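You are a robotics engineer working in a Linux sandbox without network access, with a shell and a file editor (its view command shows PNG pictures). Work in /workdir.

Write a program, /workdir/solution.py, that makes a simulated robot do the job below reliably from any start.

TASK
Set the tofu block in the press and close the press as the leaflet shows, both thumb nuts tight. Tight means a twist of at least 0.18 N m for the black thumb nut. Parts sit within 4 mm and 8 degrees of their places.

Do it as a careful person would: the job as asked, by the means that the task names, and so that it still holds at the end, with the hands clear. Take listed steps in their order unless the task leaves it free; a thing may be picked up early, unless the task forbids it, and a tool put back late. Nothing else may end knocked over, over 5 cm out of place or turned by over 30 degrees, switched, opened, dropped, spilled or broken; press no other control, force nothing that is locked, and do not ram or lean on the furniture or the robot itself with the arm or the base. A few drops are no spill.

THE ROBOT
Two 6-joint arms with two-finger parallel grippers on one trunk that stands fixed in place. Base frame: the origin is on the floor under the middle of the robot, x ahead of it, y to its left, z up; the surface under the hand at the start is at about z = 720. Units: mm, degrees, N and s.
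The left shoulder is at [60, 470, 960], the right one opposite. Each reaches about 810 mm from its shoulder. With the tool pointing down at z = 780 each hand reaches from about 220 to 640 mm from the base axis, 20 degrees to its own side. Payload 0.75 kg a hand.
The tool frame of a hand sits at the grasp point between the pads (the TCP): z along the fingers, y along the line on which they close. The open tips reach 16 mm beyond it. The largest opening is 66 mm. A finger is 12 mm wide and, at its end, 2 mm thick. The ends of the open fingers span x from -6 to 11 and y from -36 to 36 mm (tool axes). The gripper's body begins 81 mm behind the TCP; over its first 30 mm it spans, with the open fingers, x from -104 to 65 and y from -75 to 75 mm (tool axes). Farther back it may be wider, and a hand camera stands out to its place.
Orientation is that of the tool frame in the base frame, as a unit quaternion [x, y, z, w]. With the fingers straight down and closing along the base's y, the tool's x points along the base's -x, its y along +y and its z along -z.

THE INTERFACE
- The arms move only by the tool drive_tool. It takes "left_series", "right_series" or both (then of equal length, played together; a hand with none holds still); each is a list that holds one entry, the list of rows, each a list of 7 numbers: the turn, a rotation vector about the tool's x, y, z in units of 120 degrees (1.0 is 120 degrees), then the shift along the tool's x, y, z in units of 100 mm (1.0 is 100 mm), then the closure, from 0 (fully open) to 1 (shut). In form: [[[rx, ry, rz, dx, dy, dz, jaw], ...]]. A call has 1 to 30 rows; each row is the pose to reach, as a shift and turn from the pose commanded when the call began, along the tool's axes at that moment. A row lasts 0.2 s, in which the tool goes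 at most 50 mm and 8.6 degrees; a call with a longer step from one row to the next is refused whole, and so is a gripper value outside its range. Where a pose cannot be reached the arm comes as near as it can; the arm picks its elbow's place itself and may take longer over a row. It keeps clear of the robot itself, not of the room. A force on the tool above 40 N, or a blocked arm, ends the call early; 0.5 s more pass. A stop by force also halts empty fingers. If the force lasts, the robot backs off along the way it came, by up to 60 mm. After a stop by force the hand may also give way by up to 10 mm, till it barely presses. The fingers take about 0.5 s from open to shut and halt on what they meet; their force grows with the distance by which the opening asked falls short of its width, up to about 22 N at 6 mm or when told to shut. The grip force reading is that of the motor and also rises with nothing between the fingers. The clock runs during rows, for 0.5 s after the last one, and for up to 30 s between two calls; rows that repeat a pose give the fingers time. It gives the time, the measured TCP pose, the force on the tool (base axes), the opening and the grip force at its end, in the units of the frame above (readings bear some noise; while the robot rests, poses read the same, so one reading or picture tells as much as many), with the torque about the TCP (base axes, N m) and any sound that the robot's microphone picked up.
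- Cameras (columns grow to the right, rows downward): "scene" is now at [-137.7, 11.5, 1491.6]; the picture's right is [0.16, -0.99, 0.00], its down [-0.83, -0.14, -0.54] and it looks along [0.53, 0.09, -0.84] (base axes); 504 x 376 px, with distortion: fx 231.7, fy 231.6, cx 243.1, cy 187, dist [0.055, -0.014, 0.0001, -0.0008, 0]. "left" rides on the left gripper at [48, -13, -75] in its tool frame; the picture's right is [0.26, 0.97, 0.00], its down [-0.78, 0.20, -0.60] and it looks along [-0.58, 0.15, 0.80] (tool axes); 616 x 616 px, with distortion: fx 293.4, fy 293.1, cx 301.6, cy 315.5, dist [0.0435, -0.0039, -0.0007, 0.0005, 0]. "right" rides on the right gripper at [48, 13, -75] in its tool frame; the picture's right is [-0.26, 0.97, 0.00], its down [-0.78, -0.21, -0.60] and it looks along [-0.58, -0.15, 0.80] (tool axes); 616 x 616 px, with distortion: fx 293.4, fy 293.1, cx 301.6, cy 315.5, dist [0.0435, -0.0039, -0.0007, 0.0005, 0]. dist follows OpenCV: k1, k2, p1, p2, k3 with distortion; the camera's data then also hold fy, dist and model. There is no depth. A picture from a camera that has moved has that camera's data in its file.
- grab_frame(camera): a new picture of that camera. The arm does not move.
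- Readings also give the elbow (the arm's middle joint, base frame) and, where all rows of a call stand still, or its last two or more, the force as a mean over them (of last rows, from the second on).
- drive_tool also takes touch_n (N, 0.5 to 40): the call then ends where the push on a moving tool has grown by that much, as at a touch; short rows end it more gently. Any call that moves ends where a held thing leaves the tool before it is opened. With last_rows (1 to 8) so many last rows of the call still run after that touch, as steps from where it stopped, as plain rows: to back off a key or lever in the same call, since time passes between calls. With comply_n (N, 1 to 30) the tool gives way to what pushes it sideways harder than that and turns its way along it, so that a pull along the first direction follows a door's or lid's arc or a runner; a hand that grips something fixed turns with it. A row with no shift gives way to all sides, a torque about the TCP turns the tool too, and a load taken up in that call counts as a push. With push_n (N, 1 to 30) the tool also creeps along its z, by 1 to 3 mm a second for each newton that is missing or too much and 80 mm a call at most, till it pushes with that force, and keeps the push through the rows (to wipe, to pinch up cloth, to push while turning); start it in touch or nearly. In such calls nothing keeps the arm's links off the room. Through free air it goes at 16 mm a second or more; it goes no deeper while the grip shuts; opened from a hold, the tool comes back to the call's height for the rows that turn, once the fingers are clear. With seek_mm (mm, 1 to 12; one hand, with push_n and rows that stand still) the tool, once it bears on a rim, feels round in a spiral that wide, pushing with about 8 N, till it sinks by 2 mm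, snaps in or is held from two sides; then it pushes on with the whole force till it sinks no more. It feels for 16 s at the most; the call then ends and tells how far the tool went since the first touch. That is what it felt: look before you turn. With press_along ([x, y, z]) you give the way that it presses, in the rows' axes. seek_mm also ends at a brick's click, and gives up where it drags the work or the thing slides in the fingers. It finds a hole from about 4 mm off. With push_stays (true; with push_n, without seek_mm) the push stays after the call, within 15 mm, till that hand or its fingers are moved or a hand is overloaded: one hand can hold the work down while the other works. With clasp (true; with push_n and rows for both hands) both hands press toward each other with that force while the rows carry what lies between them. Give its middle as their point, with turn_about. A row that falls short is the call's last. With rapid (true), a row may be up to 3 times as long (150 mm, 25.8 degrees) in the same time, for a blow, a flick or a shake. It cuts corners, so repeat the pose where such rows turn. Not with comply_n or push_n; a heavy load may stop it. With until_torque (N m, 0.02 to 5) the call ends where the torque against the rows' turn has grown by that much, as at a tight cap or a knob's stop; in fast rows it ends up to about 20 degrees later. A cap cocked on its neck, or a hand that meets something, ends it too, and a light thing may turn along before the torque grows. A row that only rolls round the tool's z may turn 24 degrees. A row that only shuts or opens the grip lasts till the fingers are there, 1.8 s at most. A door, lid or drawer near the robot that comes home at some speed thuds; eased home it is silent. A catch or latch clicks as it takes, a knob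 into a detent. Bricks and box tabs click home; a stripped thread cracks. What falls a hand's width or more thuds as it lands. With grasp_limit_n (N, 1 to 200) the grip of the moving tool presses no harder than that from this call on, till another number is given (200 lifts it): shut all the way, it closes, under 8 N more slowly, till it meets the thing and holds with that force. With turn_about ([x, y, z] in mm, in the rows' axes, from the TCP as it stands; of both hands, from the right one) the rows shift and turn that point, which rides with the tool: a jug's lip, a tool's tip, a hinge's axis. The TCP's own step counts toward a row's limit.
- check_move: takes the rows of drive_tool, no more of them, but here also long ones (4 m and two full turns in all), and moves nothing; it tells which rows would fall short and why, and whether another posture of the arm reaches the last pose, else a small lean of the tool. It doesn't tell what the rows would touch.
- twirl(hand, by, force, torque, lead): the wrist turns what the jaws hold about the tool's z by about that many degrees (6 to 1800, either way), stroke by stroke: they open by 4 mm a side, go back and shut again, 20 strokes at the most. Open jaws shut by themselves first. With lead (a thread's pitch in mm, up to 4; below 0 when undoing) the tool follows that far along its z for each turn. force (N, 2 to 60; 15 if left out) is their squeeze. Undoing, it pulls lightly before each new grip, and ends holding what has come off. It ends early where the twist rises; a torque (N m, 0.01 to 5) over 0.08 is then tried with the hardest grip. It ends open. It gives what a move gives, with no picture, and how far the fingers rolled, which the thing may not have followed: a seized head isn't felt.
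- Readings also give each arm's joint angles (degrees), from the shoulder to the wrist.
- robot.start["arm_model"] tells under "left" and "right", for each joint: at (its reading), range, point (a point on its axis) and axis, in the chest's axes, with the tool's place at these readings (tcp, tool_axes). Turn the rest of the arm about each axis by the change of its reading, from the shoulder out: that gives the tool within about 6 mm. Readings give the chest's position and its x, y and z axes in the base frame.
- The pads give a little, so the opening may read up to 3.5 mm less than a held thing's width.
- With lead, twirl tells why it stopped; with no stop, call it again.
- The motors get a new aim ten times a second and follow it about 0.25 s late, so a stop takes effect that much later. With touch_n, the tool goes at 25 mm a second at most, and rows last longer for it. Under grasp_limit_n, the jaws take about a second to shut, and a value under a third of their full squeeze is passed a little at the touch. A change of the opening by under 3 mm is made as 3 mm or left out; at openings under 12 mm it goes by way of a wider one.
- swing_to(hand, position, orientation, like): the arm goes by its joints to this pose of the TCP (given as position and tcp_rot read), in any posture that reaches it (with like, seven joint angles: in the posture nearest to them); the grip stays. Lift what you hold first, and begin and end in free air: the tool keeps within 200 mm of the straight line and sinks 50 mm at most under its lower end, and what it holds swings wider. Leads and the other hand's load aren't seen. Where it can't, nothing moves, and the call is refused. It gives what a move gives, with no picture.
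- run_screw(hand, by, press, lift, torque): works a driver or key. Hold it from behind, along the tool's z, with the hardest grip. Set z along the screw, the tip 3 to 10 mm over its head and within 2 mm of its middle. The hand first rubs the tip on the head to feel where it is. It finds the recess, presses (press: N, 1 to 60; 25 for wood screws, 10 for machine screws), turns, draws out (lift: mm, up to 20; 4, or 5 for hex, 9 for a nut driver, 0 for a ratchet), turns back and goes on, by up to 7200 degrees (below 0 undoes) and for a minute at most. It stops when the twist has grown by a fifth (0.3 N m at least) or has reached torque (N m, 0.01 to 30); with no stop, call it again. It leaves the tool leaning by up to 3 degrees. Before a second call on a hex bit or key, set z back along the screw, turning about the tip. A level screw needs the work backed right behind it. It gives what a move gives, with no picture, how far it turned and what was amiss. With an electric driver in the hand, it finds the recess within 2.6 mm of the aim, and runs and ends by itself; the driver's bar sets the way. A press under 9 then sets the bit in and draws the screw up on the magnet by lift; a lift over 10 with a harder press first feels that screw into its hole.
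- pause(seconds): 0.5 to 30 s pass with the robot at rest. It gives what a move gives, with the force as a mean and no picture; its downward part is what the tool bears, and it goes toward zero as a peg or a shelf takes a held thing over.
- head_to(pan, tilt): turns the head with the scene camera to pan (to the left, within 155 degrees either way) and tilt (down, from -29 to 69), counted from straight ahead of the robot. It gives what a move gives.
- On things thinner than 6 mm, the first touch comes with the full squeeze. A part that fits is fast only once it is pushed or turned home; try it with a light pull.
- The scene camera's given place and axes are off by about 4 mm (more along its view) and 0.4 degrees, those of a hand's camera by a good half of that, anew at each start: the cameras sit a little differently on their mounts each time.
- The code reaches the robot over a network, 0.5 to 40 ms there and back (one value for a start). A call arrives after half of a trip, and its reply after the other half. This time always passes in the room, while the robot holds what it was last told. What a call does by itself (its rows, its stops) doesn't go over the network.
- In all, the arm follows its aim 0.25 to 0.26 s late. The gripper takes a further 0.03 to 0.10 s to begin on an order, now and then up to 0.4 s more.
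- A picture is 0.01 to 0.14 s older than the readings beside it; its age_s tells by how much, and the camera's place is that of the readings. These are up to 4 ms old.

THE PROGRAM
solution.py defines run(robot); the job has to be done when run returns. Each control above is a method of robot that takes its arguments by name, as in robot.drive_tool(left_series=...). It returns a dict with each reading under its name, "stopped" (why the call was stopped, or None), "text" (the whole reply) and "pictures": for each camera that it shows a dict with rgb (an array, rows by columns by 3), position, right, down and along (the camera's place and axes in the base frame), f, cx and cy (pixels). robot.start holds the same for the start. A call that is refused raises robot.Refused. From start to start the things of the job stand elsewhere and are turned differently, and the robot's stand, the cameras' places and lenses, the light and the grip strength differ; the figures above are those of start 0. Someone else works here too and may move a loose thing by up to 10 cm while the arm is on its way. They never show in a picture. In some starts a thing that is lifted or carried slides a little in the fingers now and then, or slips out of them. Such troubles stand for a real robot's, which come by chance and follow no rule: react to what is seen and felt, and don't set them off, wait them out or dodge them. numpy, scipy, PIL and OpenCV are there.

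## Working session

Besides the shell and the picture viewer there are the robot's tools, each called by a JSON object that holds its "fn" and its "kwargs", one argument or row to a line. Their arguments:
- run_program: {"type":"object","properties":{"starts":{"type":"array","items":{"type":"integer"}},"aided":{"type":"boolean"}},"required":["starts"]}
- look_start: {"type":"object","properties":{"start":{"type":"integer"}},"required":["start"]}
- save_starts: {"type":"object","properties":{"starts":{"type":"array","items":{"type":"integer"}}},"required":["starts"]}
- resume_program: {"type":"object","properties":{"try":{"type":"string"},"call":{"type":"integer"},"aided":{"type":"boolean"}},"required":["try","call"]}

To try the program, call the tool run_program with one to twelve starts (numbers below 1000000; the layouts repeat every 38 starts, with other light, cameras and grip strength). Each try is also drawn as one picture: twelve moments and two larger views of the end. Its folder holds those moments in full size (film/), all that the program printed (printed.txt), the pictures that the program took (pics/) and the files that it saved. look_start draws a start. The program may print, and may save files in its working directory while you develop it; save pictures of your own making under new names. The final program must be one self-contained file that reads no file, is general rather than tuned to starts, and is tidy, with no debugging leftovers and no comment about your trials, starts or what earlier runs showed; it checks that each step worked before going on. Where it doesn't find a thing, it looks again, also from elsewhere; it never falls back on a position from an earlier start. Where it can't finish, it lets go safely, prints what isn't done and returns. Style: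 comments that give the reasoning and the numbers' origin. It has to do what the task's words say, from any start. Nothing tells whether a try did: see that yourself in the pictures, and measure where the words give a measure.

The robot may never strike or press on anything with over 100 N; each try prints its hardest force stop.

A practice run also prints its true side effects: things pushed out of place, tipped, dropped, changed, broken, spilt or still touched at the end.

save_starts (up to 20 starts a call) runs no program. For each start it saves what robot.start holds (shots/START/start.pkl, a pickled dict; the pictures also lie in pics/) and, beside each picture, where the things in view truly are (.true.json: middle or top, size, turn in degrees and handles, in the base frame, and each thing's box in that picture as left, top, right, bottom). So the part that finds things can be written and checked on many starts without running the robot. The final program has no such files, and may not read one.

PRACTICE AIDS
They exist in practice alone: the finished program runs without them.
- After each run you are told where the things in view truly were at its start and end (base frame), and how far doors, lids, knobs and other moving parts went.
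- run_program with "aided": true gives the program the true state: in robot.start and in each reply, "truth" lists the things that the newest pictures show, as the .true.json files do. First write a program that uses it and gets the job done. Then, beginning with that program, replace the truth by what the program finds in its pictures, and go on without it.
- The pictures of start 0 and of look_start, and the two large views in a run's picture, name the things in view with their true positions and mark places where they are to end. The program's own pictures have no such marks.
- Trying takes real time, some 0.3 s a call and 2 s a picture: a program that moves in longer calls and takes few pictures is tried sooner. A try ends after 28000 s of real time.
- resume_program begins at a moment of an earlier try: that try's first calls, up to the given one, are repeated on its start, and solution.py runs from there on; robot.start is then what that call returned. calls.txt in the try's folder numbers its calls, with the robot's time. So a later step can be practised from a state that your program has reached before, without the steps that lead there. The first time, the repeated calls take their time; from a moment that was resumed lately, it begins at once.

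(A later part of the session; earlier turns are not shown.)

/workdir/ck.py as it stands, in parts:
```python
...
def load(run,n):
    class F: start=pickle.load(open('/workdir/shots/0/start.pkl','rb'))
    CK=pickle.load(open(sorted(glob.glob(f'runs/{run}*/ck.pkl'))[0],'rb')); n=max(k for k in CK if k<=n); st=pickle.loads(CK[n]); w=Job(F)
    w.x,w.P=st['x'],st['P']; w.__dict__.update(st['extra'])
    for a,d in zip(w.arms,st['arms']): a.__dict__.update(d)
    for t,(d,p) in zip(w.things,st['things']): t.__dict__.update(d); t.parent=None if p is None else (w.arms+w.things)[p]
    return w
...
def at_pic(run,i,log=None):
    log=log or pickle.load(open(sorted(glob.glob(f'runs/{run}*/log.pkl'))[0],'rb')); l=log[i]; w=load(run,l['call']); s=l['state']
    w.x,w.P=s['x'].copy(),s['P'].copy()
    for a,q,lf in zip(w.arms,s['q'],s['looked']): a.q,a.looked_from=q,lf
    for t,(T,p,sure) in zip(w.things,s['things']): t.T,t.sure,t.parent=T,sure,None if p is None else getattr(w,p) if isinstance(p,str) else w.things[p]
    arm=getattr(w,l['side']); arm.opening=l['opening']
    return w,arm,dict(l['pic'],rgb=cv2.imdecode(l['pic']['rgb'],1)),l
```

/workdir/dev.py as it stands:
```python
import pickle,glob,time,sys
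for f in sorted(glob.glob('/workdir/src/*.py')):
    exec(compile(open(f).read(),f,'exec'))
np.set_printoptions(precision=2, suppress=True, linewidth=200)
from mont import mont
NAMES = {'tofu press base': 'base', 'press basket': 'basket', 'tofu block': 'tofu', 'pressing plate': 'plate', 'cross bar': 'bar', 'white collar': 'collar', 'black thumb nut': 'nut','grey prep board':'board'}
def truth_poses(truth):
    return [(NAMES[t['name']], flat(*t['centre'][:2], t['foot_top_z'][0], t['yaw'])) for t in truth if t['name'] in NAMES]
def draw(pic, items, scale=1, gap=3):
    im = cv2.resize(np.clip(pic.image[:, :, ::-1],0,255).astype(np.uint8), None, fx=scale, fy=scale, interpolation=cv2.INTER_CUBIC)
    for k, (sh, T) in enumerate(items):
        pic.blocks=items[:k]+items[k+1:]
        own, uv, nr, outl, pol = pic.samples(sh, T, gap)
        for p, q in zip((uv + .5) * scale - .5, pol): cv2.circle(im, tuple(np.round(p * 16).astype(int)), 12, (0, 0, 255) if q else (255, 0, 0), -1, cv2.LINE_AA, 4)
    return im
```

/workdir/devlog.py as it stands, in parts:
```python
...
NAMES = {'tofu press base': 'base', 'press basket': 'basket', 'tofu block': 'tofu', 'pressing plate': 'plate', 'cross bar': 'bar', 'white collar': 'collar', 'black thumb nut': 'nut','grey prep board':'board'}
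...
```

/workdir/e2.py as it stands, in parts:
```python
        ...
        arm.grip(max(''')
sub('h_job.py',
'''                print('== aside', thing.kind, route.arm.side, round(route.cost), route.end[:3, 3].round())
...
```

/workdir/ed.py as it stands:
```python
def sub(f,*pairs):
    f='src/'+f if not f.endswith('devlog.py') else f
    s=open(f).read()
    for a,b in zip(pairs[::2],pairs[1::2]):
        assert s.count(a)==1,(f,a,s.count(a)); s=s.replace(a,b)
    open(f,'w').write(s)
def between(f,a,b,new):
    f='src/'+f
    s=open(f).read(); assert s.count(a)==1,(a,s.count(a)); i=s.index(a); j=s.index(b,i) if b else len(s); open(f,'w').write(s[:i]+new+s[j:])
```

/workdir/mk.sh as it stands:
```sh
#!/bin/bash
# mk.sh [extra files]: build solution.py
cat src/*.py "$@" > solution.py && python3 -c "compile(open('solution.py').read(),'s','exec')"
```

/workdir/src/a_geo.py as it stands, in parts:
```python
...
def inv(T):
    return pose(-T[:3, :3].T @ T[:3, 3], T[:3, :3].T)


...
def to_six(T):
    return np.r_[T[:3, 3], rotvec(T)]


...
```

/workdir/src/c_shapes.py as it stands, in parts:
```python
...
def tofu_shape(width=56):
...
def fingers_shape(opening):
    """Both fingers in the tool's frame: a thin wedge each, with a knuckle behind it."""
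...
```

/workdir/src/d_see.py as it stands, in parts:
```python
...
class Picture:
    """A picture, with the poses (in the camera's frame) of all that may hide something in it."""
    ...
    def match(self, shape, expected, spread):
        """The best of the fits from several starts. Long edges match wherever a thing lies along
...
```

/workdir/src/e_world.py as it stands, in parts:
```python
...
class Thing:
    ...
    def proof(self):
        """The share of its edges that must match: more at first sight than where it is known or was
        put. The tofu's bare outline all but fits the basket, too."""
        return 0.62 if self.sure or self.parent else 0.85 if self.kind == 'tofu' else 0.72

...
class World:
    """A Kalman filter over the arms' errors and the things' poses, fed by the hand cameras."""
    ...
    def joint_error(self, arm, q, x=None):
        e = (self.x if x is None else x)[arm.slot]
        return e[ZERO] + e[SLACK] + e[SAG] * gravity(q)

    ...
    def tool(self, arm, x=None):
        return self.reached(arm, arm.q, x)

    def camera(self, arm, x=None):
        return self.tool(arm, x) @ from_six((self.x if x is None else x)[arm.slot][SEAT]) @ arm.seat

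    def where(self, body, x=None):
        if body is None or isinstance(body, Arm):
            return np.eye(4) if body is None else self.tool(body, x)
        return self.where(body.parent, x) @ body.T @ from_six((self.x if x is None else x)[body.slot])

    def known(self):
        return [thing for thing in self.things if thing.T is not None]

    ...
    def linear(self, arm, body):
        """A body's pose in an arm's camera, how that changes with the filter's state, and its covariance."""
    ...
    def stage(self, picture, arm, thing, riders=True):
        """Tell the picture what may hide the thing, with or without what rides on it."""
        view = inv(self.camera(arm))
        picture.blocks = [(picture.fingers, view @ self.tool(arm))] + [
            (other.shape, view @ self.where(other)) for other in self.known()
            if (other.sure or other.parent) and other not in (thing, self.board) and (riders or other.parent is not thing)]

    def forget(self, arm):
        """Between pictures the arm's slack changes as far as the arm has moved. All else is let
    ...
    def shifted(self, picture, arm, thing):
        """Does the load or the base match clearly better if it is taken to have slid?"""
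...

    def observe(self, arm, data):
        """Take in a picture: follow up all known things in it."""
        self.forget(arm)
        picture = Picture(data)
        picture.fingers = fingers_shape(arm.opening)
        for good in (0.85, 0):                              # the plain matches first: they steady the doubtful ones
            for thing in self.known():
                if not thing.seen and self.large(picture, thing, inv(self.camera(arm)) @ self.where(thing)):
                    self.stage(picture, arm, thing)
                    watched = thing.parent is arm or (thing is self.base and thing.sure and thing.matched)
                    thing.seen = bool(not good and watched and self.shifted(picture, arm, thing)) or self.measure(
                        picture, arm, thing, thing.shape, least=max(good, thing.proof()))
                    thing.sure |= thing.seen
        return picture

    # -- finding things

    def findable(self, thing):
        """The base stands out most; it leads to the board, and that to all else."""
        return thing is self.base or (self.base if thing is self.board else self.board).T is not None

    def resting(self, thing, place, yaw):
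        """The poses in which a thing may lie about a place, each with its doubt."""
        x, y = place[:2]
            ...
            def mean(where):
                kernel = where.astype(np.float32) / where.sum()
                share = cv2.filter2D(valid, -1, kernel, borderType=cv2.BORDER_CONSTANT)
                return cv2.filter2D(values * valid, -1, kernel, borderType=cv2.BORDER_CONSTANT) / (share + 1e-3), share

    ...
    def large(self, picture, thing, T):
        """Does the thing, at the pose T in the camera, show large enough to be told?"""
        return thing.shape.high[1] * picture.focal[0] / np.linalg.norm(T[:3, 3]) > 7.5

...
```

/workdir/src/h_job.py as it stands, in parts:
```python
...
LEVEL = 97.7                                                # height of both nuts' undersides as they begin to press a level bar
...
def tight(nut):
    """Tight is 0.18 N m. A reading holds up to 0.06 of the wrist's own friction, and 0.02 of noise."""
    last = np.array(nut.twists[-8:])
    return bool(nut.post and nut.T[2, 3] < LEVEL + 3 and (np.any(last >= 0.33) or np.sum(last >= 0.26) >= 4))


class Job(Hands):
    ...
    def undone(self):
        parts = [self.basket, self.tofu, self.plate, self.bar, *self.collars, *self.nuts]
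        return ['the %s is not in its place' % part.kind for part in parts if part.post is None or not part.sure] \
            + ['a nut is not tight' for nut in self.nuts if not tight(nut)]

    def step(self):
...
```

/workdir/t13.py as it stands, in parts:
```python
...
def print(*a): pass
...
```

View /workdir/v/a.png

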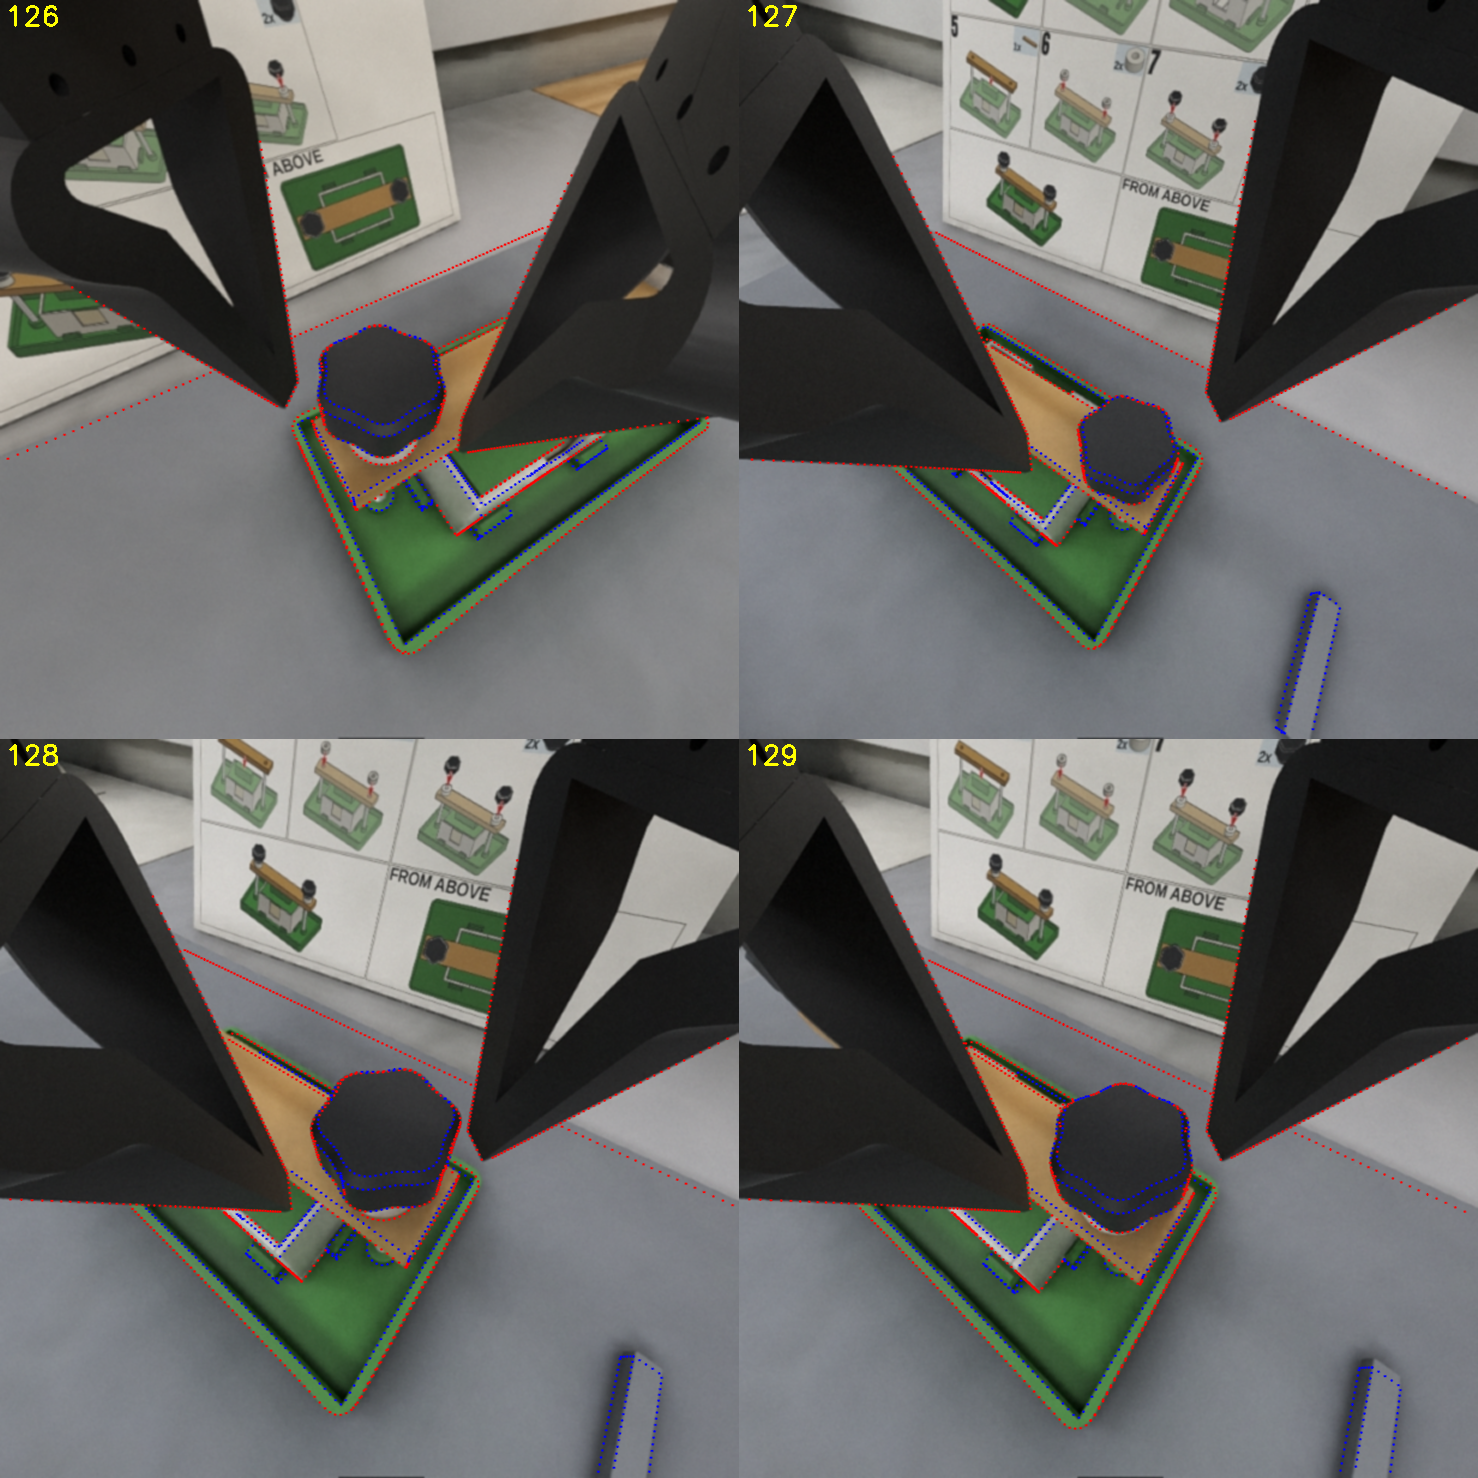

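```bash
cd /workdir && export OMP_NUM_THREADS=1 OPENBLAS_NUM_THREADS=1 && cat > t54.py <<'E'
from ck import *
run,i=sys.argv[1],int(sys.argv[2])
w,arm,data,l=at_pic(run,i)
for t,tu in zip(w.things,l['state']['tumbled']): t.tumbled=tu
print([(u['name'],u['centre'],u['yaw'],u.get('tilt')) for u in l['truth'] or [] if u['name'] in NAMES])
_m=World.measure
def measure(self,picture,arm,body,shape,start=None,least=0.62):
    b=to_six(self.where(body)); e=self.joint_error(arm,arm.q); C=self.camera(arm)
    ex,rate,spread=self.linear(arm,body)
    r=_m(self,picture,arm,body,shape,start,least)
    ch=to_six(inv(ex)@inv(self.camera(arm))@self.where(body))
    print(body.kind,r,'least %.2f matched %.2f'%(least,body.matched),'chi %.1f'%(ch@np.linalg.solve(spread,ch)),'change',ch,'sd',np.sqrt(np.diag(spread)),'\n     joints',self.joint_error(arm,arm.q)-e,'cam',to_six(inv(C)@self.camera(arm)),'base',to_six(self.where(self.base)))
    return r
World.measure=measure
print(to_six(w.where(w.base)))
pic=w.observe(arm,data)
for n in w.nuts: print(to_six(n.T))
E
python3 t54.py 038_start63 127; python3 t54.py 038_start63 128
```

```text
[('press basket', [440.0, 24.0, 760.0], 89.0, 0), ('tofu block', [440.0, 23.0, 759.0], 89.0, 0), ('pressing plate', [439.0, 23.0, 791.0], 89.0, 0), ('cross bar', [440.0, 25.0, 811.0], 90.0, 1), ('white collar', [440.0, 100.0, 821.0], 56.0, 0), ('white collar', [440.0, -51.0, 823.0], 43.0, 0), ('black thumb nut', [441.0, 101.0, 838.0], -58.0, 0), ('black thumb nut', [439.0, -51.0, 839.0], -46.0, 0), ('tofu press base', [440.0, 25.0, 782.0], -91.0, 0), ('grey prep board', [408.0, 20.0, 729.0], -90.0, 0)]
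[435.55  24.55 729.51   0.03   0.06  88.1 ]
base True least 0.85 matched 0.97 chi 14.6 change [ 0.47 -2.96 -0.1  -0.19  0.02  1.  ] sd [1.83 1.71 1.55 0.2  0.21 0.32] 
     joints [ 0.03 -0.03  0.03  0.16  0.1   0.21] cam [ 0.72 -0.25 -0.43  0.14 -0.01  0.23] base [437.3   25.23 729.51   0.03   0.06  88.9 ]
board True least 0.85 matched 0.98 chi 8.4 change [-0.7  -0.62  0.09 -0.16  0.13 -0.39] sd [0.84 0.75 0.32 0.13 0.11 0.16] 
     joints [ 0.05 -0.   -0.02 -0.21  0.01 -0.2 ] cam [-0.2   0.08 -0.06 -0.06 -0.   -0.33] base [437.61  24.79 729.51   0.03   0.06  89.14]
bar True least 0.85 matched 0.95 chi 8.4 change [ 0.28  0.88 -0.48  0.05  0.23  0.96] sd [0.45 0.55 0.66 0.52 0.51 0.37] 
     joints [ 0.01  0.    0.01 -0.02 -0.01  0.02] cam [ 0.08 -0.05  0.02 -0.   -0.02 -0.01] base [437.61  24.77 729.51   0.03   0.06  89.17]
plate True least 0.85 matched 0.95 chi 0.8 change [-0.12  0.34 -0.06  0.04  0.08 -0.18] sd [0.79 0.44 1.09 0.71 1.24 0.38] 
     joints [-0.  0. -0.  0.  0.  0.] cam [-0.    0.01 -0.01  0.    0.    0.  ] base [437.59  24.78 729.51   0.03   0.06  89.17]
tofu False least 0.85 matched 0.00 chi 0.0 change [-0. -0.  0.  0.  0. -0.] sd [2.33 2.33 1.66 1.64 1.64 1.66] 
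     joints [0. 0. 0. 0. 0. 0.] cam [0. 0. 0. 0. 0. 0.] base [437.59  24.78 729.51   0.03   0.06  89.17]
basket True least 0.85 matched 0.94 chi 11.6 change [ 0.15 -0.33  1.36  1.    0.09 -0.24] sd [0.55 0.43 1.07 0.36 0.42 0.33] 
     joints [ 0.03  0.    0.02 -0.05 -0.04  0.01] cam [ 0.19 -0.09  0.09 -0.03 -0.02 -0.05] base [437.61  24.87 729.51   0.03   0.06  89.19]
nut False least 0.85 matched 0.00 chi 0.0 change [ 0.  0.  0.  0. -0. -0.] sd [0.49 0.47 0.51 0.45 0.45 0.68] 
     joints [0. 0. 0. 0. 0. 0.] cam [0. 0. 0. 0. 0. 0.] base [437.61  24.87 729.51   0.03   0.06  89.19]
nut True least 0.85 matched 0.88 chi 0.5 change [-0.07 -0.21  0.58 -0.17  0.15  0.37] sd [1.32 1.32 1.01 1.   1.01 1.09] 
     joints [ 0.  0.  0. -0. -0.  0.] cam [-0.   -0.01  0.03 -0.   -0.   -0.  ] base [437.63  24.86 729.51   0.03   0.06  89.19]
collar False least 0.85 matched 0.00 chi 0.0 change [ 0. -0.  0. -0. -0.  0.] sd [0.62 0.49 1.24 1.32 1.3  1.4 ] 
     joints [0. 0. 0. 0. 0. 0.] cam [0. 0. 0. 0. 0. 0.] base [437.63  24.86 729.51   0.03   0.06  89.19]
collar False least 0.85 matched 0.00 chi 0.0 change [ 0. -0.  0. -0. -0.  0.] sd [1.82 1.83 1.36 1.42 1.4  1.5 ] 
     joints [0. 0. 0. 0. 0. 0.] cam [0. 0. 0. 0. 0. 0.] base [437.63  24.86 729.51   0.03   0.06  89.19]
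tofu False least 0.62 matched 0.00 chi 0.0 change [-0. -0.  0. -0. -0. -0.] sd [2.33 2.33 1.66 1.64 1.64 1.66] 
     joints [0. 0. 0. 0. 0. 0.] cam [0. 0. 0. 0. 0. 0.] base [437.63  24.86 729.51   0.03   0.06  89.19]
nut False least 0.62 matched 0.00 chi 0.0 change [ 0. -0.  0. -0. -0.  0.] sd [0.49 0.47 0.51 0.45 0.45 0.68] 
     joints [0. 0. 0. 0. 0. 0.] cam [0. 0. 0. 0. 0. 0.] base [437.63  24.86 729.51   0.03   0.06  89.19]
collar False least 0.62 matched 0.00 chi 0.0 change [ 0. -0.  0. -0. -0.  0.] sd [0.62 0.49 1.24 1.32 1.3  1.4 ] 
     joints [0. 0. 0. 0. 0. 0.] cam [0. 0. 0. 0. 0. 0.] base [437.63  24.86 729.51   0.03   0.06  89.19]
collar False least 0.62 matched 0.00 chi 0.0 change [ 0. -0.  0. -0. -0.  0.] sd [1.82 1.83 1.36 1.42 1.4  1.5 ] 
     joints [0. 0. 0. 0. 0. 0.] cam [0. 0. 0. 0. 0. 0.] base [437.63  24.86 729.51   0.03   0.06  89.19]
[ 75.67  -0.01  96.93   0.22  -0.16 -86.91]
[-75.75   0.15  98.41  -0.03  -0.6  164.77]
[('press basket', [440.0, 24.0, 760.0], 89.0, 0), ('tofu block', [440.0, 24.0, 759.0], 89.0, 0), ('pressing plate', [439.0, 24.0, 791.0], 89.0, 0), ('cross bar', [440.0, 25.0, 811.0], 89.0, 0), ('white collar', [441.0, 101.0, 821.0], 55.0, 0), ('white collar', [439.0, -50.0, 822.0], 42.0, 0), ('black thumb nut', [441.0, 101.0, 838.0], -57.0, 0), ('black thumb nut', [439.0, -51.0, 839.0], -139.0, 0), ('tofu press base', [440.0, 25.0, 782.0], -91.0, 0), ('grey prep board', [408.0, 20.0, 729.0], -90.0, 0)]
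[437.63  24.86 729.51   0.03   0.06  89.19]
base True least 0.85 matched 0.95 chi 8.2 change [ 0.33 -1.87 -3.94  0.3   0.32 -0.81] sd [ 2.4  18.93  1.57  0.2   0.21 14.26] 
     joints [-0.01 -0.26 -0.18 -0.02  0.   -0.  ] cam [ 0.1   2.52 -2.06 -0.43  0.07  0.05] base [441.12  26.72 729.51   0.03   0.06  88.38]
board False least 0.85 matched 0.97 chi 0.0 change [ 0.  0.  0. -0. -0. -0.] sd [0.89 1.13 0.33 0.15 0.12 0.19] 
     joints [0. 0. 0. 0. 0. 0.] cam [0. 0. 0. 0. 0. 0.] base [441.12  26.72 729.51   0.03   0.06  88.38]
bar False least 0.85 matched 0.66 chi 0.0 change [-0.  0.  0.  0. -0. -0.] sd [0.46 0.51 0.64 0.55 0.52 0.35] 
     joints [0. 0. 0. 0. 0. 0.] cam [0. 0. 0. 0. 0. 0.] base [441.12  26.72 729.51   0.03   0.06  88.38]
plate True least 0.85 matched 0.94 chi 9.1 change [ 0.66 -0.53  0.82  0.25  1.11 -0.09] sd [0.66 0.46 0.81 0.74 1.28 0.41] 
     joints [ 0.01  0.03 -0.01  0.   -0.09  0.  ] cam [ 0.15 -0.03  0.35 -0.07  0.02  0.01] base [441.35  27.15 729.51   0.03   0.06  88.39]
tofu False least 0.85 matched 0.00 chi 0.0 change [ 0.  0.  0. -0. -0. -0.] sd [2.36 2.36 1.69 1.67 1.67 1.69] 
     joints [0. 0. 0. 0. 0. 0.] cam [0. 0. 0. 0. 0. 0.] base [441.35  27.15 729.51   0.03   0.06  88.39]
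basket True least 0.85 matched 0.99 chi 8.8 change [ 0.8  -0.47  0.21  0.71  0.14  0.03] sd [0.51 0.44 0.72 0.39 0.42 0.35] 
     joints [ 0.01  0.02 -0.02 -0.06 -0.07 -0.  ] cam [ 0.01  0.05  0.27 -0.08 -0.02 -0.05] base [441.77  27.34 729.51   0.03   0.06  88.42]
nut False least 0.85 matched 0.00 chi 0.0 change [ 0. -0.  0. -0.  0.  0.] sd [0.67 0.64 0.62 0.55 0.55 0.75] 
     joints [0. 0. 0. 0. 0. 0.] cam [0. 0. 0. 0. 0. 0.] base [441.77  27.34 729.51   0.03   0.06  88.42]
nut False least 0.85 matched 0.83 chi 0.0 change [ 0.  0. -0. -0. -0.  0.] sd [0.52 0.51 0.72 0.66 0.6  8.36] 
     joints [0. 0. 0. 0. 0. 0.] cam [0. 0. 0. 0. 0. 0.] base [441.77  27.34 729.51   0.03   0.06  88.42]
collar False least 0.85 matched 0.00 chi 0.0 change [0. 0. 0. 0. 0. 0.] sd [0.77 0.65 1.29 1.36 1.34 1.43] 
     joints [0. 0. 0. 0. 0. 0.] cam [0. 0. 0. 0. 0. 0.] base [441.77  27.34 729.51   0.03   0.06  88.42]
collar False least 0.85 matched 0.00 chi 0.0 change [ 0.  0.  0. -0.  0. -0.] sd [1.87 1.88 1.41 1.45 1.44 1.53] 
     joints [0. 0. 0. 0. 0. 0.] cam [0. 0. 0. 0. 0. 0.] base [441.77  27.34 729.51   0.03   0.06  88.42]
board False least 0.62 matched 0.07 chi 0.0 change [-0.  0.  0. -0.  0. -0.] sd [0.87 1.1  0.32 0.14 0.12 0.19] 
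     joints [0. 0. 0. 0. 0. 0.] cam [0. 0. 0. 0. 0. 0.] base [441.77  27.34 729.51   0.03   0.06  88.42]
bar True least 0.62 matched 0.65 chi 4.2 change [ 0.4  -0.03 -0.05  0.18  0.68 -0.31] sd [0.45 0.5  0.63 0.55 0.52 0.35] 
     joints [ 0.   -0.01  0.01 -0.03  0.05 -0.  ] cam [-0.09 -0.02 -0.17  0.04 -0.03 -0.03] base [441.69  27.02 729.51   0.03   0.06  88.41]
tofu False least 0.62 matched 0.00 chi 0.0 change [ 0.  0. -0.  0.  0. -0.] sd [2.36 2.36 1.69 1.67 1.67 1.69] 
     joints [0. 0. 0. 0. 0. 0.] cam [0. 0. 0. 0. 0. 0.] base [441.69  27.02 729.51   0.03   0.06  88.41]
nut False least 0.62 matched 0.00 chi 0.0 change [-0.  0.  0. -0.  0. -0.] sd [0.67 0.63 0.62 0.55 0.55 0.75] 
     joints [0. 0. 0. 0. 0. 0.] cam [0. 0. 0. 0. 0. 0.] base [441.69  27.02 729.51   0.03   0.06  88.41]
nut True least 0.62 matched 0.83 chi 32.6 change [-0.15  0.72  3.69 -0.35  0.48  0.03] sd [0.52 0.51 0.71 0.66 0.6  8.36] 
     joints [-0.02  0.05  0.    0.05 -0.01 -0.01] cam [-0.06 -0.29  0.37  0.06  0.02  0.04] base [441.49  26.93 729.51   0.03   0.06  88.46]
collar False least 0.62 matched 0.00 chi 0.0 change [ 0. -0.  0.  0. -0. -0.] sd [0.76 0.65 1.28 1.36 1.34 1.43] 
     joints [0. 0. 0. 0. 0. 0.] cam [0. 0. 0. 0. 0. 0.] base [441.49  26.93 729.51   0.03   0.06  88.46]
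collar False least 0.62 matched 0.00 chi 0.0 change [ 0.  0.  0. -0. -0. -0.] sd [1.87 1.87 1.4  1.45 1.43 1.53] 
     joints [0. 0. 0. 0. 0. 0.] cam [0. 0. 0. 0. 0. 0.] base [441.49  26.93 729.51   0.03   0.06  88.46]
[ 75.65  -0.08  96.99   0.26  -0.14 -86.91]
[-76.46   0.13 101.39  -0.24  -0.16  71.97]
```

```bash
cd /workdir && export OMP_NUM_THREADS=1 OPENBLAS_NUM_THREADS=1 && cat > t55.py <<'E'
"""replay pictures with two orders"""
from ck import *
import builtins
def one(run,i,log,order):
    w,arm,data,l=at_pic(run,i,log)
    for t,tu in zip(w.things,l['state']['tumbled']): t.tumbled=tu
    squashed = w.tofu.parent is arm
    w.tofu.shape = tofu_shape(min(56, arm.opening + 1) if squashed else 56)
    if order: w.things=[w.things[1],w.things[0]]+w.things[2:]
    w.observe(arm,data)
    held=[t for t in w.things if t.parent is arm]
    th=[w.base,w.board]+w.things[2:]
    return dict(sum=sum(t.matched for t in th if t.seen),m=[round(t.matched*(1 if t.seen else -1),2) for t in th],rel=to_six(inv(w.where(w.base))@w.tool(arm))[:3],base=to_six(w.where(w.base))[[0,1,5]],nuts=[n.T[2,3] for n in w.nuts if n.T is not None])
def go(run):
    log=pickle.load(open(glob.glob(f'runs/{run}*/log.pkl')[0],'rb')); out=[]
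    first=min(k for k in pickle.load(open(glob.glob(f'runs/{run}*/ck.pkl')[0],'rb')) if k>0)
    for i,l in enumerate(log):
        if l['call']<=first or i%int(sys.argv[2]) and i<len(log)-22: continue
        a,b=one(run,i,log,0),one(run,i,log,1)
        out.append((run,i,a,b))
        if abs(a['sum']-b['sum'])>0.3 or np.linalg.norm(a['rel']-b['rel'])>1.2: builtins.print(run,i,'d %.1f'%np.linalg.norm(a['rel']-b['rel']),'%.2f %.2f'%(a['sum'],b['sum']),'\n   ',[float(x) for x in a['m']],a['base'],'\n   ',[float(x) for x in b['m']],b['base'],flush=True)
    return out
if __name__=='__main__':
    from multiprocessing import Pool
    res=sum(Pool(2).map(go,sys.argv[1].split(','),1),[])
    d=np.array([b['sum']-a['sum'] for _,_,a,b in res]); print(len(d),d.mean(),(d>0.3).sum(),(d<-0.3).sum())
E
time timeout 560 python3 t55.py 038_start63,038_start65,038_start66,038_start67,038_start68,038_start69 4
```

```text
038_start63 88 d 0.0 6.77 7.39 
    [0.97, 0.96, 0.98, -0.61, -0.0, 1.0, -0.0, 0.95, 0.97, 0.96] [435.62  28.61  90.56] 
    [0.97, 0.96, 0.98, 0.62, -0.0, 1.0, -0.0, 0.95, 0.97, 0.96] [435.62  28.59  90.56]
038_start63 128 d 4.0 4.37 5.57 
    [0.95, -0.07, 0.65, 0.94, -0.0, 0.99, -0.0, 0.83, -0.0, -0.0] [441.49  26.93  88.46] 
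    [0.99, 0.96, 0.76, 1.0, -0.0, 0.99, -0.0, 0.87, -0.0, -0.0] [437.75  25.47  88.98]
038_start63 129 d 3.4 4.43 5.69 
    [0.94, -0.07, 0.74, 0.91, -0.0, 0.97, -0.0, 0.86, -0.0, -0.0] [441.33  27.35  88.27] 
    [0.98, 0.98, 0.88, 1.0, -0.0, 0.96, -0.0, 0.89, -0.0, -0.0] [437.04  26.13  88.64]
038_start63 130 d 3.8 3.58 4.63 
    [0.94, -0.07, 0.82, -0.0, -0.0, 0.93, -0.0, 0.89, -0.0, -0.0] [442.18  27.49  88.03] 
    [0.98, 0.97, 0.87, -0.0, -0.0, 0.94, -0.0, 0.87, -0.0, -0.0] [437.39  26.23  88.48]
038_start63 131 d 3.9 3.46 4.60 
    [0.96, -0.98, 0.78, -0.0, -0.0, 0.9, -0.0, 0.83, -0.0, -0.0] [442.15  27.77  88.04] 
    [0.99, 0.98, 0.87, -0.0, -0.0, 0.92, -0.0, 0.83, -0.0, -0.0] [438.56  26.41  87.91]
038_start63 132 d 4.0 3.63 4.50 
    [0.92, -0.07, 0.88, -0.0, -0.0, 0.95, -0.0, 0.88, -0.0, -0.0] [447.56  28.2   84.07] 
    [0.98, 0.97, 0.87, -0.0, -0.0, 0.81, -0.0, 0.86, -0.0, -0.0] [442.08  27.17  84.4 ]
038_start63 133 d 3.7 3.62 4.12 
    [0.95, -0.07, 0.86, -0.0, -0.0, 0.96, -0.0, 0.86, -0.0, -0.0] [446.81  29.2   82.48] 
    [0.98, 0.97, 0.76, -0.0, -0.0, 0.75, -0.0, 0.66, -0.0, -0.0] [440.39  28.97  83.01]
038_start63 134 d 3.1 3.64 4.56 
    [0.94, -0.08, 0.87, -0.0, -0.0, 0.95, -0.0, 0.88, -0.0, -0.0] [446.66  28.92  82.55] 
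    [0.98, 0.97, 0.86, -0.0, -0.0, 0.9, -0.0, 0.86, -0.0, -0.0] [439.97  29.41  82.97]
038_start63 135 d 4.4 3.58 3.49 
    [0.94, -0.08, 0.81, -0.0, -0.0, 0.96, -0.0, 0.86, -0.0, -0.0] [446.59  28.96  82.2 ] 
    [0.99, 0.96, 0.74, -0.0, -0.0, 0.79, -0.0, -0.57, -0.0, -0.0] [440.62  28.96  82.6 ]
038_start63 138 d 3.4 3.47 5.13 
    [0.88, -0.08, 0.79, -0.0, -0.0, 0.95, -0.0, 0.86, -0.0, -0.0] [446.53  28.94  80.39] 
    [0.94, 0.97, 0.77, -0.0, -0.0, 0.75, -0.0, 0.81, -0.0, 0.88] [439.26  30.09  80.73]
038_start63 139 d 3.5 3.51 4.22 
    [0.87, -0.07, 0.83, -0.0, -0.0, 0.96, -0.0, 0.85, -0.0, -0.0] [445.93  29.55  80.15] 
    [0.94, 0.97, 0.8, -0.0, -0.0, 0.75, -0.0, 0.75, -0.0, -0.0] [438.86  30.54  80.33]
038_start63 140 d 5.6 4.36 5.15 
    [0.94, -0.08, 0.83, 0.86, -0.0, 0.95, -0.0, 0.77, -0.0, -0.0] [446.1   29.87  80.48] 
    [0.98, 0.99, 0.94, 0.7, -0.0, 0.88, -0.0, 0.66, -0.0, -0.0] [439.88  29.94  80.54]
038_start63 142 d 0.5 3.49 4.17 
    [0.92, -0.61, 0.82, -0.0, -0.0, 0.9, -0.0, 0.85, -0.0, -0.0] [435.33  33.87  79.95] 
    [0.92, 0.67, 0.83, -0.0, -0.0, 0.9, -0.0, 0.85, -0.0, -0.0] [434.29  33.6   79.72]
038_start66 44 d 0.0 4.54 3.89 
    [0.98, 1.0, -0.0, 0.65, 0.92, 0.99, -0.0, -0.0, -0.0, -0.0] [439.51  37.05  90.8 ] 
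    [0.98, 1.0, -0.0, -0.6, 0.92, 0.99, -0.0, -0.0, -0.0, -0.0] [439.51  37.06  90.81]
038_start63 146 d 3.2 5.86 5.41 
    [0.95, 0.96, 0.75, 0.91, -0.0, 0.73, 0.91, 0.65, -0.0, -0.0] [440.66  33.02  74.95] 
    [-0.67, 0.99, 0.73, 0.97, -0.0, 0.99, 0.86, 0.86, -0.0, -0.0] [438.43  33.17  74.93]
038_start66 88 d 10.3 5.02 3.35 
    [0.94, 0.71, 0.95, -0.0, -0.0, 0.66, -0.0, -0.0, 0.77, 0.98] [439.73  37.19  90.71] 
    [0.74, 1.0, 0.63, -0.0, -0.0, -0.0, -0.0, -0.0, -0.35, 0.98] [430.2   32.39  90.46]
038_start66 108 d 2.8 2.88 3.28 
    [1.0, -0.0, 1.0, -0.0, -0.0, -0.0, 0.88, -0.0, -0.0, -0.0] [439.5   37.11  90.73] 
    [0.7, 0.96, 0.75, -0.0, -0.0, -0.0, 0.88, -0.0, -0.32, -0.0] [431.51  34.62  90.87]
038_start66 128 d 0.0 7.64 6.99 
    [0.78, 0.66, 0.97, 0.65, -0.0, 0.99, 0.94, 0.84, 0.86, 0.95] [439.79  36.97  90.59] 
    [0.79, 0.66, 0.97, -0.61, -0.0, 0.99, 0.94, 0.84, 0.86, 0.95] [439.8   36.97  90.59]
038_start67 121 d 0.5 4.69 5.63 
    [0.99, -1.0, 0.82, 0.98, -0.0, 0.99, -0.0, 0.9, -0.0, -0.0] [430.93  22.93  89.59] 
    [0.99, 1.0, 0.79, 0.95, -0.0, 1.0, -0.0, 0.9, -0.0, -0.0] [429.3   23.1   88.91]
038_start68 92 d 0.0 7.19 6.58 
    [0.98, 0.93, 0.93, 0.63, -0.0, 1.0, -0.0, 0.91, 0.82, 0.97] [436.33  27.66  88.88] 
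    [0.98, 0.93, 0.93, -0.61, -0.0, 1.0, -0.0, 0.91, 0.85, 0.97] [436.32  27.66  88.88]
038_start69 115 d 0.0 5.20 6.19 
    [1.0, 0.96, 0.79, 0.7, -0.0, 0.87, 0.89, -0.0, -0.0, -0.0] [439.48  31.09  88.94] 
    [1.0, 0.96, 0.78, 0.7, -0.0, 0.87, 0.89, -0.0, -0.0, 1.0] [439.49  31.08  88.94]
038_start69 116 d 0.0 5.26 6.28 
    [0.99, 0.96, 0.74, 0.83, -0.0, 0.85, 0.89, -0.0, -0.0, -0.0] [439.49  31.11  88.92] 
    [1.0, 0.97, 0.75, 0.83, -0.0, 0.85, 0.89, -0.0, -0.0, 1.0] [439.48  31.12  88.92]
295 0.0353661057415385 16 5
real	7m18.523s
user	13m34.330s
sys	0m34.970s
```

```bash
cd /workdir && cat > t56.py <<'E'
import glob,re
for f in sorted(glob.glob('runs/03[3-8]*/out.txt')):
    z=None; mx=0; hi=[]; fin={}; post=None
    for l in open(f):
        if l.startswith('== screw'): post=l.split()[2]
        m=re.match(r'   nut \[([^\]]*)\]',l)
        if m: z=float(m.group(1).split()[2]); fin[post]=z
        if l.startswith('   twist'):
            t=float(l.split()[2]); mx=max(mx,t)
            if t>0.17 and z>99.5: hi.append((z,t))
    if mx: print(f[5:-8],'max twist',mx,{k:v for k,v in fin.items() if k},hi[:3])
E
python3 t56.py
```

```text
037_start40 max twist 0.43 {'-1': 97.6, '1': 96.4} []
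037_start47 max twist 0.41 {'-1': 97.3, '1': 96.8} []
037_start50 max twist 0.63 {'-1': 97.9, '1': 96.1} []
037_start54 max twist 0.35 {'-1': 97.5, '1': 96.6} []
037_start56 max twist 0.34 {'-1': 97.1, '1': 96.9} []
037_start59 max twist 0.34 {'-1': 97.4, '1': 96.5} []
037_start61 max twist 0.36 {'-1': 97.5, '1': 96.7} []
037_start62 max twist 0.66 {'-1': 97.8, '1': 96.4} []
038_start63 max twist 0.93 {'-1': 102.5, '1': 96.8} [(101.4, 0.25), (101.4, 0.26), (101.4, 0.28)]
038_start65 max twist 0.39 {'-1': 97.6, '1': 96.9} []
038_start66 max twist 0.37 {'-1': 97.7, '1': 96.6} []
038_start67 max twist 0.41 {'-1': 97.9, '1': 96.3} []
038_start68 max twist 0.39 {'-1': 97.4, '1': 96.7} []
038_start69 max twist 0.35 {'1': 97.3, '-1': 96.6} []
038_start70 max twist 0.39 {'-1': 97.7, '1': 96.6} []
038_start72 max twist 0.38 {'-1': 97.4, '1': 96.7} []
038_start73 max twist 0.38 {'-1': 97.6, '1': 96.8} []
038_start74 max twist 0.34 {'-1': 97.6, '1': 96.9} []
038_start75 max twist 0.38 {'-1': 97.5, '1': 96.6} []
```

```bash
cd /workdir && export OMP_NUM_THREADS=1 OPENBLAS_NUM_THREADS=1 && for d in runs/038*; do echo $d $(grep -c "^  pic" $d/out.txt) $(grep -c "boar[0-9.]*!" $d/out.txt) $(grep -c "base[0-9.]*!" $d/out.txt); done
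cat > e3.py <<'E'
from ed import *
between('e_world.py','    def observe(self, arm, data):','    # -- finding things',
'''    def follow_up(self, picture, arm, things):
        """Match some known things, the plain matches first, as they steady the doubtful ones.
        Returns how well that explains the picture."""
        for good in (0.85, 0):
            for thing in things:
                if not thing.seen and self.large(picture, thing, inv(self.camera(arm)) @ self.where(thing)):
                    self.stage(picture, arm, thing)
                    watched = thing.parent is arm or (thing is self.base and thing.sure and thing.matched)
                    thing.seen = bool(not good and watched and self.shifted(picture, arm, thing)) or self.measure(
                        picture, arm, thing, thing.shape, least=max(good, thing.proof()))
                    thing.sure |= thing.seen
        return sum(thing.matched - 0.7 for thing in things if thing.seen)

    def observe(self, arm, data):
        """Take in a picture. The first match sways all the others, so if the base leaves no
        room for the board, the board gets a turn at being first."""
        def snapshot():
            return self.x.copy(), self.P.copy(), [dict(vars(thing)) for thing in self.things]

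        def restore(x, P, things):
            self.x, self.P = x, P
            for thing, own in zip(self.things, things):
                vars(thing).update(own)

        self.forget(arm)
        picture = Picture(data)
        picture.fingers = fingers_shape(arm.opening)
        before, merit = snapshot(), self.follow_up(picture, arm, self.known())
        if self.base.seen and self.board.matched and not self.board.seen:
            first = snapshot()
            restore(*before)
            if self.follow_up(picture, arm, sorted(self.known(), key=lambda thing: thing is not self.board)) < merit + 0.2:
                restore(*first)
        return picture

''')
sub('h_job.py',
'''    """Tight is 0.18 N m. A reading holds up to 0.06 of the wrist's own friction, and 0.02 of noise."""
    last = np.array(nut.twists[-8:])
    return bool(nut.post and nut.T[2, 3] < LEVEL + 3 and (np.any(last >= 0.33) or np.sum(last >= 0.26) >= 4))
''',
'''    """Tight is 0.18 N m. A reading holds up to 0.06 of the wrist's own friction, and 0.02 of noise.
    A nut that still looks high has to bear more before it is believed, but is not forced."""
    last = np.array(nut.twists[-8:]) - 0.2 * (nut.post is None or nut.T[2, 3] > LEVEL + 3)
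    return bool(nut.post and (np.any(last >= 0.33) or np.sum(last >= 0.26) >= 4))
''',
'''            + ['a nut is not tight' for nut in self.nuts if not tight(nut)]
''',
'''            + ['a nut is not tight' for nut in self.nuts if not tight(nut)] \\
            + ['a nut seems to have jammed high on its post' for nut in self.nuts if tight(nut) and nut.T[2, 3] > LEVEL + 3]
''')
E
python3 e3.py && ./mk.sh && cat > t57.py <<'E'
"""replay pictures in which the board was rejected"""
from ck import *
import re
def go(run):
    log=pickle.load(open(glob.glob(f'runs/{run}*/log.pkl')[0],'rb'))
    first=min(k for k in pickle.load(open(glob.glob(f'runs/{run}*/ck.pkl')[0],'rb')) if k>0)
    for line in open(glob.glob(f'runs/{run}*/out.txt')[0]):
        m=re.match(r'  pic(\d+) .*base[0-9.]* boar[0-9.]*!',line)
        if not m or log[int(m.group(1))]['call']<=first: continue
        i=int(m.group(1)); w,arm,data,l=at_pic(run,i,log)
        for t,tu in zip(w.things,l['state']['tumbled']): t.tumbled=tu
        w.tofu.shape = tofu_shape(min(56, arm.opening + 1) if w.tofu.parent is arm else 56)
        b0=to_six(w.where(w.base))[[0,1,5]]; w.observe(arm,data)
        old=[T for k,T in l['poses'] if k=='base'][0]; new=inv(w.camera(arm))@w.where(w.base)
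        if w.board.seen: print(run,line.split('|')[0].strip(),'\n      now',' '.join('%s%.2f%s'%(t.kind[:4],t.matched,'' if t.seen else '!') for t in w.known() if t.matched),'d',to_six(inv(old)@new).round(1),'base',b0,to_six(w.where(w.base))[[0,1,5]],[u['centre'][:2] for u in l['truth'] if u['name']=='tofu press base'],flush=True)
if __name__=='__main__':
    from multiprocessing import Pool
    Pool(2).map(go,[d[5:] for d in sorted(glob.glob('runs/03[78]_*'))],1)
E
time timeout 560 python3 t57.py
```

```text
runs/038_start63 147 32 8
runs/038_start65 134 5 1
runs/038_start66 152 29 0
runs/038_start67 128 22 1
runs/038_start68 157 35 1
runs/038_start69 125 23 3
runs/038_start70 124 26 1
runs/038_start72 137 15 3
runs/038_start73 145 39 2
runs/038_start74 140 16 2
runs/038_start75 131 26 0
037_start50 pic106 [282] r z811 base0.91 boar0.91! bar0.74 plat0.69 bask0.87 nut0.79 coll0.97 
      now base0.91 boar1.00 bar0.72 plat0.94 bask0.85 nut0.82 coll0.96 d [ 0.7 -0.3 -0.7  0.4  0.2 -0.1] base [436.11  29.42  89.76] [439.59  32.21  89.87] [[437.0, 37.0]]
038_start65 pic35 [104] l z789 base0.87 boar0.58! bar0.18! tofu0.89 bask0.21! 
      now base0.95 boar0.90 bar0.97 tofu0.89 bask0.84 d [-1.2 -0.7  2.1 -0.2  0.1 -0. ] base [444.6   31.7   91.46] [444.64  31.68  91.46] [[444.0, 28.0]]
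038_start63 pic128 [506] r z851 base0.95 boar0.07! bar0.65 plat0.94 bask0.99 nut0.83 
      now base0.99 boar0.96 bar0.76 plat1.00 bask0.99 nut0.87 d [ 0.  -0.6  4.6 -0.3 -0.6 -0.1] base [437.63  24.86  89.19] [437.75  25.47  88.98] [[440.0, 25.0]]
038_start63 pic129 [520] r z855 base0.94 boar0.07! bar0.74 plat0.91 bask0.97 nut0.86 
      now base0.98 boar0.98 bar0.88 plat1.00 bask0.96 nut0.89 d [ 0.1 -0.6  3.8 -0.5 -0.4 -0.1] base [441.49  26.93  88.46] [437.04  26.13  88.64] [[440.0, 26.0]]
038_start63 pic130 [535] r z852 base0.94 boar0.07! bar0.82 bask0.93 nut0.89 
      now base0.98 boar0.97 bar0.87 bask0.94 nut0.87 d [ 0.1 -0.6  4.3 -0.6 -0.5 -0.1] base [441.33  27.35  88.27] [437.39  26.23  88.48] [[440.0, 26.0]]
038_start63 pic131 [549] r z853 base0.96 boar0.98! bar0.78 bask0.90 nut0.83 
      now base0.99 boar0.98 bar0.87 bask0.92 nut0.83 d [ 0.  -0.6  4.2 -0.7 -0.3 -0.1] base [442.18  27.49  88.03] [438.56  26.41  87.91] [[442.0, 26.0]]
038_start63 pic134 [587] r z852 base0.94 boar0.08! bar0.87 bask0.95 nut0.88 
      now base0.98 boar0.97 bar0.86 bask0.90 nut0.86 d [ 0.  -0.7  3.4 -0.7 -0.4 -0.1] base [446.81  29.2   82.48] [439.97  29.41  82.97] [[444.0, 28.0]]
038_start63 pic138 [634] r z851 base0.88 boar0.08! bar0.79 bask0.95 nut0.86 
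      now base0.94 boar0.97 bar0.77 bask0.75 nut0.81 coll0.88 d [-0.1 -0.8  3.7 -0.7 -0.4 -0.2] base [446.49  28.86  80.39] [439.26  30.09  80.73] [[443.0, 29.0]]
038_start67 pic121 [412] l z850 base0.99 boar1.00! bar0.82 plat0.98 bask0.99 nut0.90 
      now base0.99 boar1.00 bar0.79 plat0.95 bask1.00 nut0.90 d [-0.1  0.   0.2  0.1  0.2 -0. ] base [429.2   22.66  88.41] [429.3   23.1   88.91] [[437.0, 24.0]]
038_start74 pic124 [361] r z854 base0.99 boar0.98! bar0.76 plat0.78 bask0.99 nut0.88 coll1.00 
      now base1.00 boar0.98 bar0.73 plat0.73 bask0.99 nut0.87 coll1.00 d [-0.  -0.  -0.4 -0.   0.1 -0. ] base [416.28  20.9   90.14] [418.65  20.59  88.87] [[412.0, 23.0]]
real	9m20.011s
user	0m0.246s
sys	0m0.045s
```

```bash
cd /workdir && pkill -f t57.py; cat > t58.py <<'E'
import glob,re
for f in sorted(glob.glob('runs/03[78]*/out.txt')):
    tw={}; post=None
    for l in open(f):
        if l.startswith('== screw'): post=l.split()[2]
        if l.startswith('   twist'): tw.setdefault(post,[]).append(float(l.split()[2]))
    print(f[5:-8],*[v[-6:] for v in tw.values()])
E
python3 t58.py; grep -n "print(" src/*.py | cut -c1-170
```

```text
037_start40 [0.18, 0.16, 0.25, 0.25, 0.33, 0.43] [0.23, 0.25, 0.29, 0.3, 0.33, 0.32]
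037_start47 [0.13, 0.16, 0.13, 0.23, 0.31, 0.41] [0.24, 0.23, 0.24, 0.25, 0.26, 0.33]
037_start50 [0.06, 0.03, 0.06, 0.04, 0.07, 0.61] [0.63]
037_start54 [0.13, 0.19, 0.2, 0.25, 0.27, 0.35] [0.23, 0.25, 0.27, 0.29, 0.27, 0.32]
037_start56 [0.03, 0.14, 0.17, 0.22, 0.25, 0.34] [0.26, 0.25, 0.25, 0.28, 0.32, 0.3]
037_start59 [0.13, 0.1, 0.23, 0.24, 0.3, 0.34] [0.25, 0.3, 0.28, 0.26, 0.28, 0.31]
037_start61 [0.1, 0.13, 0.23, 0.25, 0.31, 0.36] [0.2, 0.24, 0.26, 0.28, 0.28, 0.3]
037_start62 [0.12, 0.14, 0.08, 0.03, 0.07, 0.66] [0.22, 0.18, 0.15, 0.11, 0.26, 0.34]
038_start63 [0.1, 0.12, 0.22, 0.3, 0.33, 0.36] [0.45, 0.92, 0.81, 0.93, 0.78, 0.72]
038_start65 [0.12, 0.24, 0.33, 0.27, 0.33, 0.39] [0.23, 0.25, 0.26, 0.28, 0.3, 0.33]
038_start66 [0.15, 0.21, 0.19, 0.24, 0.31, 0.37] [0.24, 0.24, 0.24, 0.29, 0.31, 0.34]
038_start67 [0.19, 0.21, 0.23, 0.27, 0.33, 0.41] [0.23, 0.29, 0.22, 0.3, 0.27, 0.31]
038_start68 [0.08, 0.18, 0.27, 0.25, 0.3, 0.39] [0.26, 0.24, 0.28, 0.26, 0.29, 0.28]
038_start69 [0.14, 0.09, 0.21, 0.29, 0.32, 0.34] [0.23, 0.22, 0.26, 0.31, 0.33, 0.35]
038_start70 [0.17, 0.19, 0.28, 0.27, 0.32, 0.39] [0.25, 0.23, 0.25, 0.28, 0.33, 0.37]
038_start72 [0.14, 0.17, 0.15, 0.24, 0.29, 0.38] [0.23, 0.22, 0.28, 0.27, 0.3, 0.32]
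038_start73 [0.15, 0.17, 0.24, 0.23, 0.31, 0.38] [0.2, 0.22, 0.28, 0.29, 0.27, 0.29]
038_start74 [0.08, 0.08, 0.18, 0.25, 0.26, 0.34] [0.19, 0.22, 0.27, 0.28, 0.27, 0.27]
038_start75 [0.13, 0.15, 0.24, 0.24, 0.28, 0.38] [0.2, 0.27, 0.23, 0.27, 0.32, 0.33]
src/g_move.py:111:        print('   sink', np.round(miss(), 2), arm.push)
src/g_move.py:146:        print('   gripped', arm.opening, arm.squeeze)
src/h_job.py:75:        print('== aside', thing.kind, route.arm.side, round(route.cost), route.end[:3, 3].round())
src/h_job.py:93:                print('== right', thing.kind, route.arm.side, round(route.cost), round(tilt_of(T)), round(tilt_of(route.end)), route.width, route.opening)
src/h_job.py:102:        print('== base', route.arm.side, round(route.cost), route.end[:3, 3].round())
src/h_job.py:120:                    print('== seated', part.kind, to_six(inv(self.seat(part, post)) @ self.where(part)).round(1))
src/h_job.py:133:                print('== install', part.kind, route.arm.side, round(route.cost), to_six(route.grip).round())
src/h_job.py:174:            print('   twist', round(degrees), round(arm.twist, 2), round(arm.aim[5] - arm.q[5], 2), arm.push, arm.opening)
src/h_job.py:191:                print('   nut', to_six(nut.T).round(1), to_six(self.where(self.base))[[0, 1, 5]].round(1))
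src/h_job.py:203:        print('== screw', nut.post, round(height, 1), home, arm.side)
src/h_job.py:221:            print('   off', off.round(1), arm.opening)
src/h_job.py:249:                print('== search', thing.kind)
src/h_job.py:292:            print('== SETBACK', setback)
src/h_job.py:298:    print('; '.join(job.undone()) or 'The press is closed and both nuts are tight.')
```

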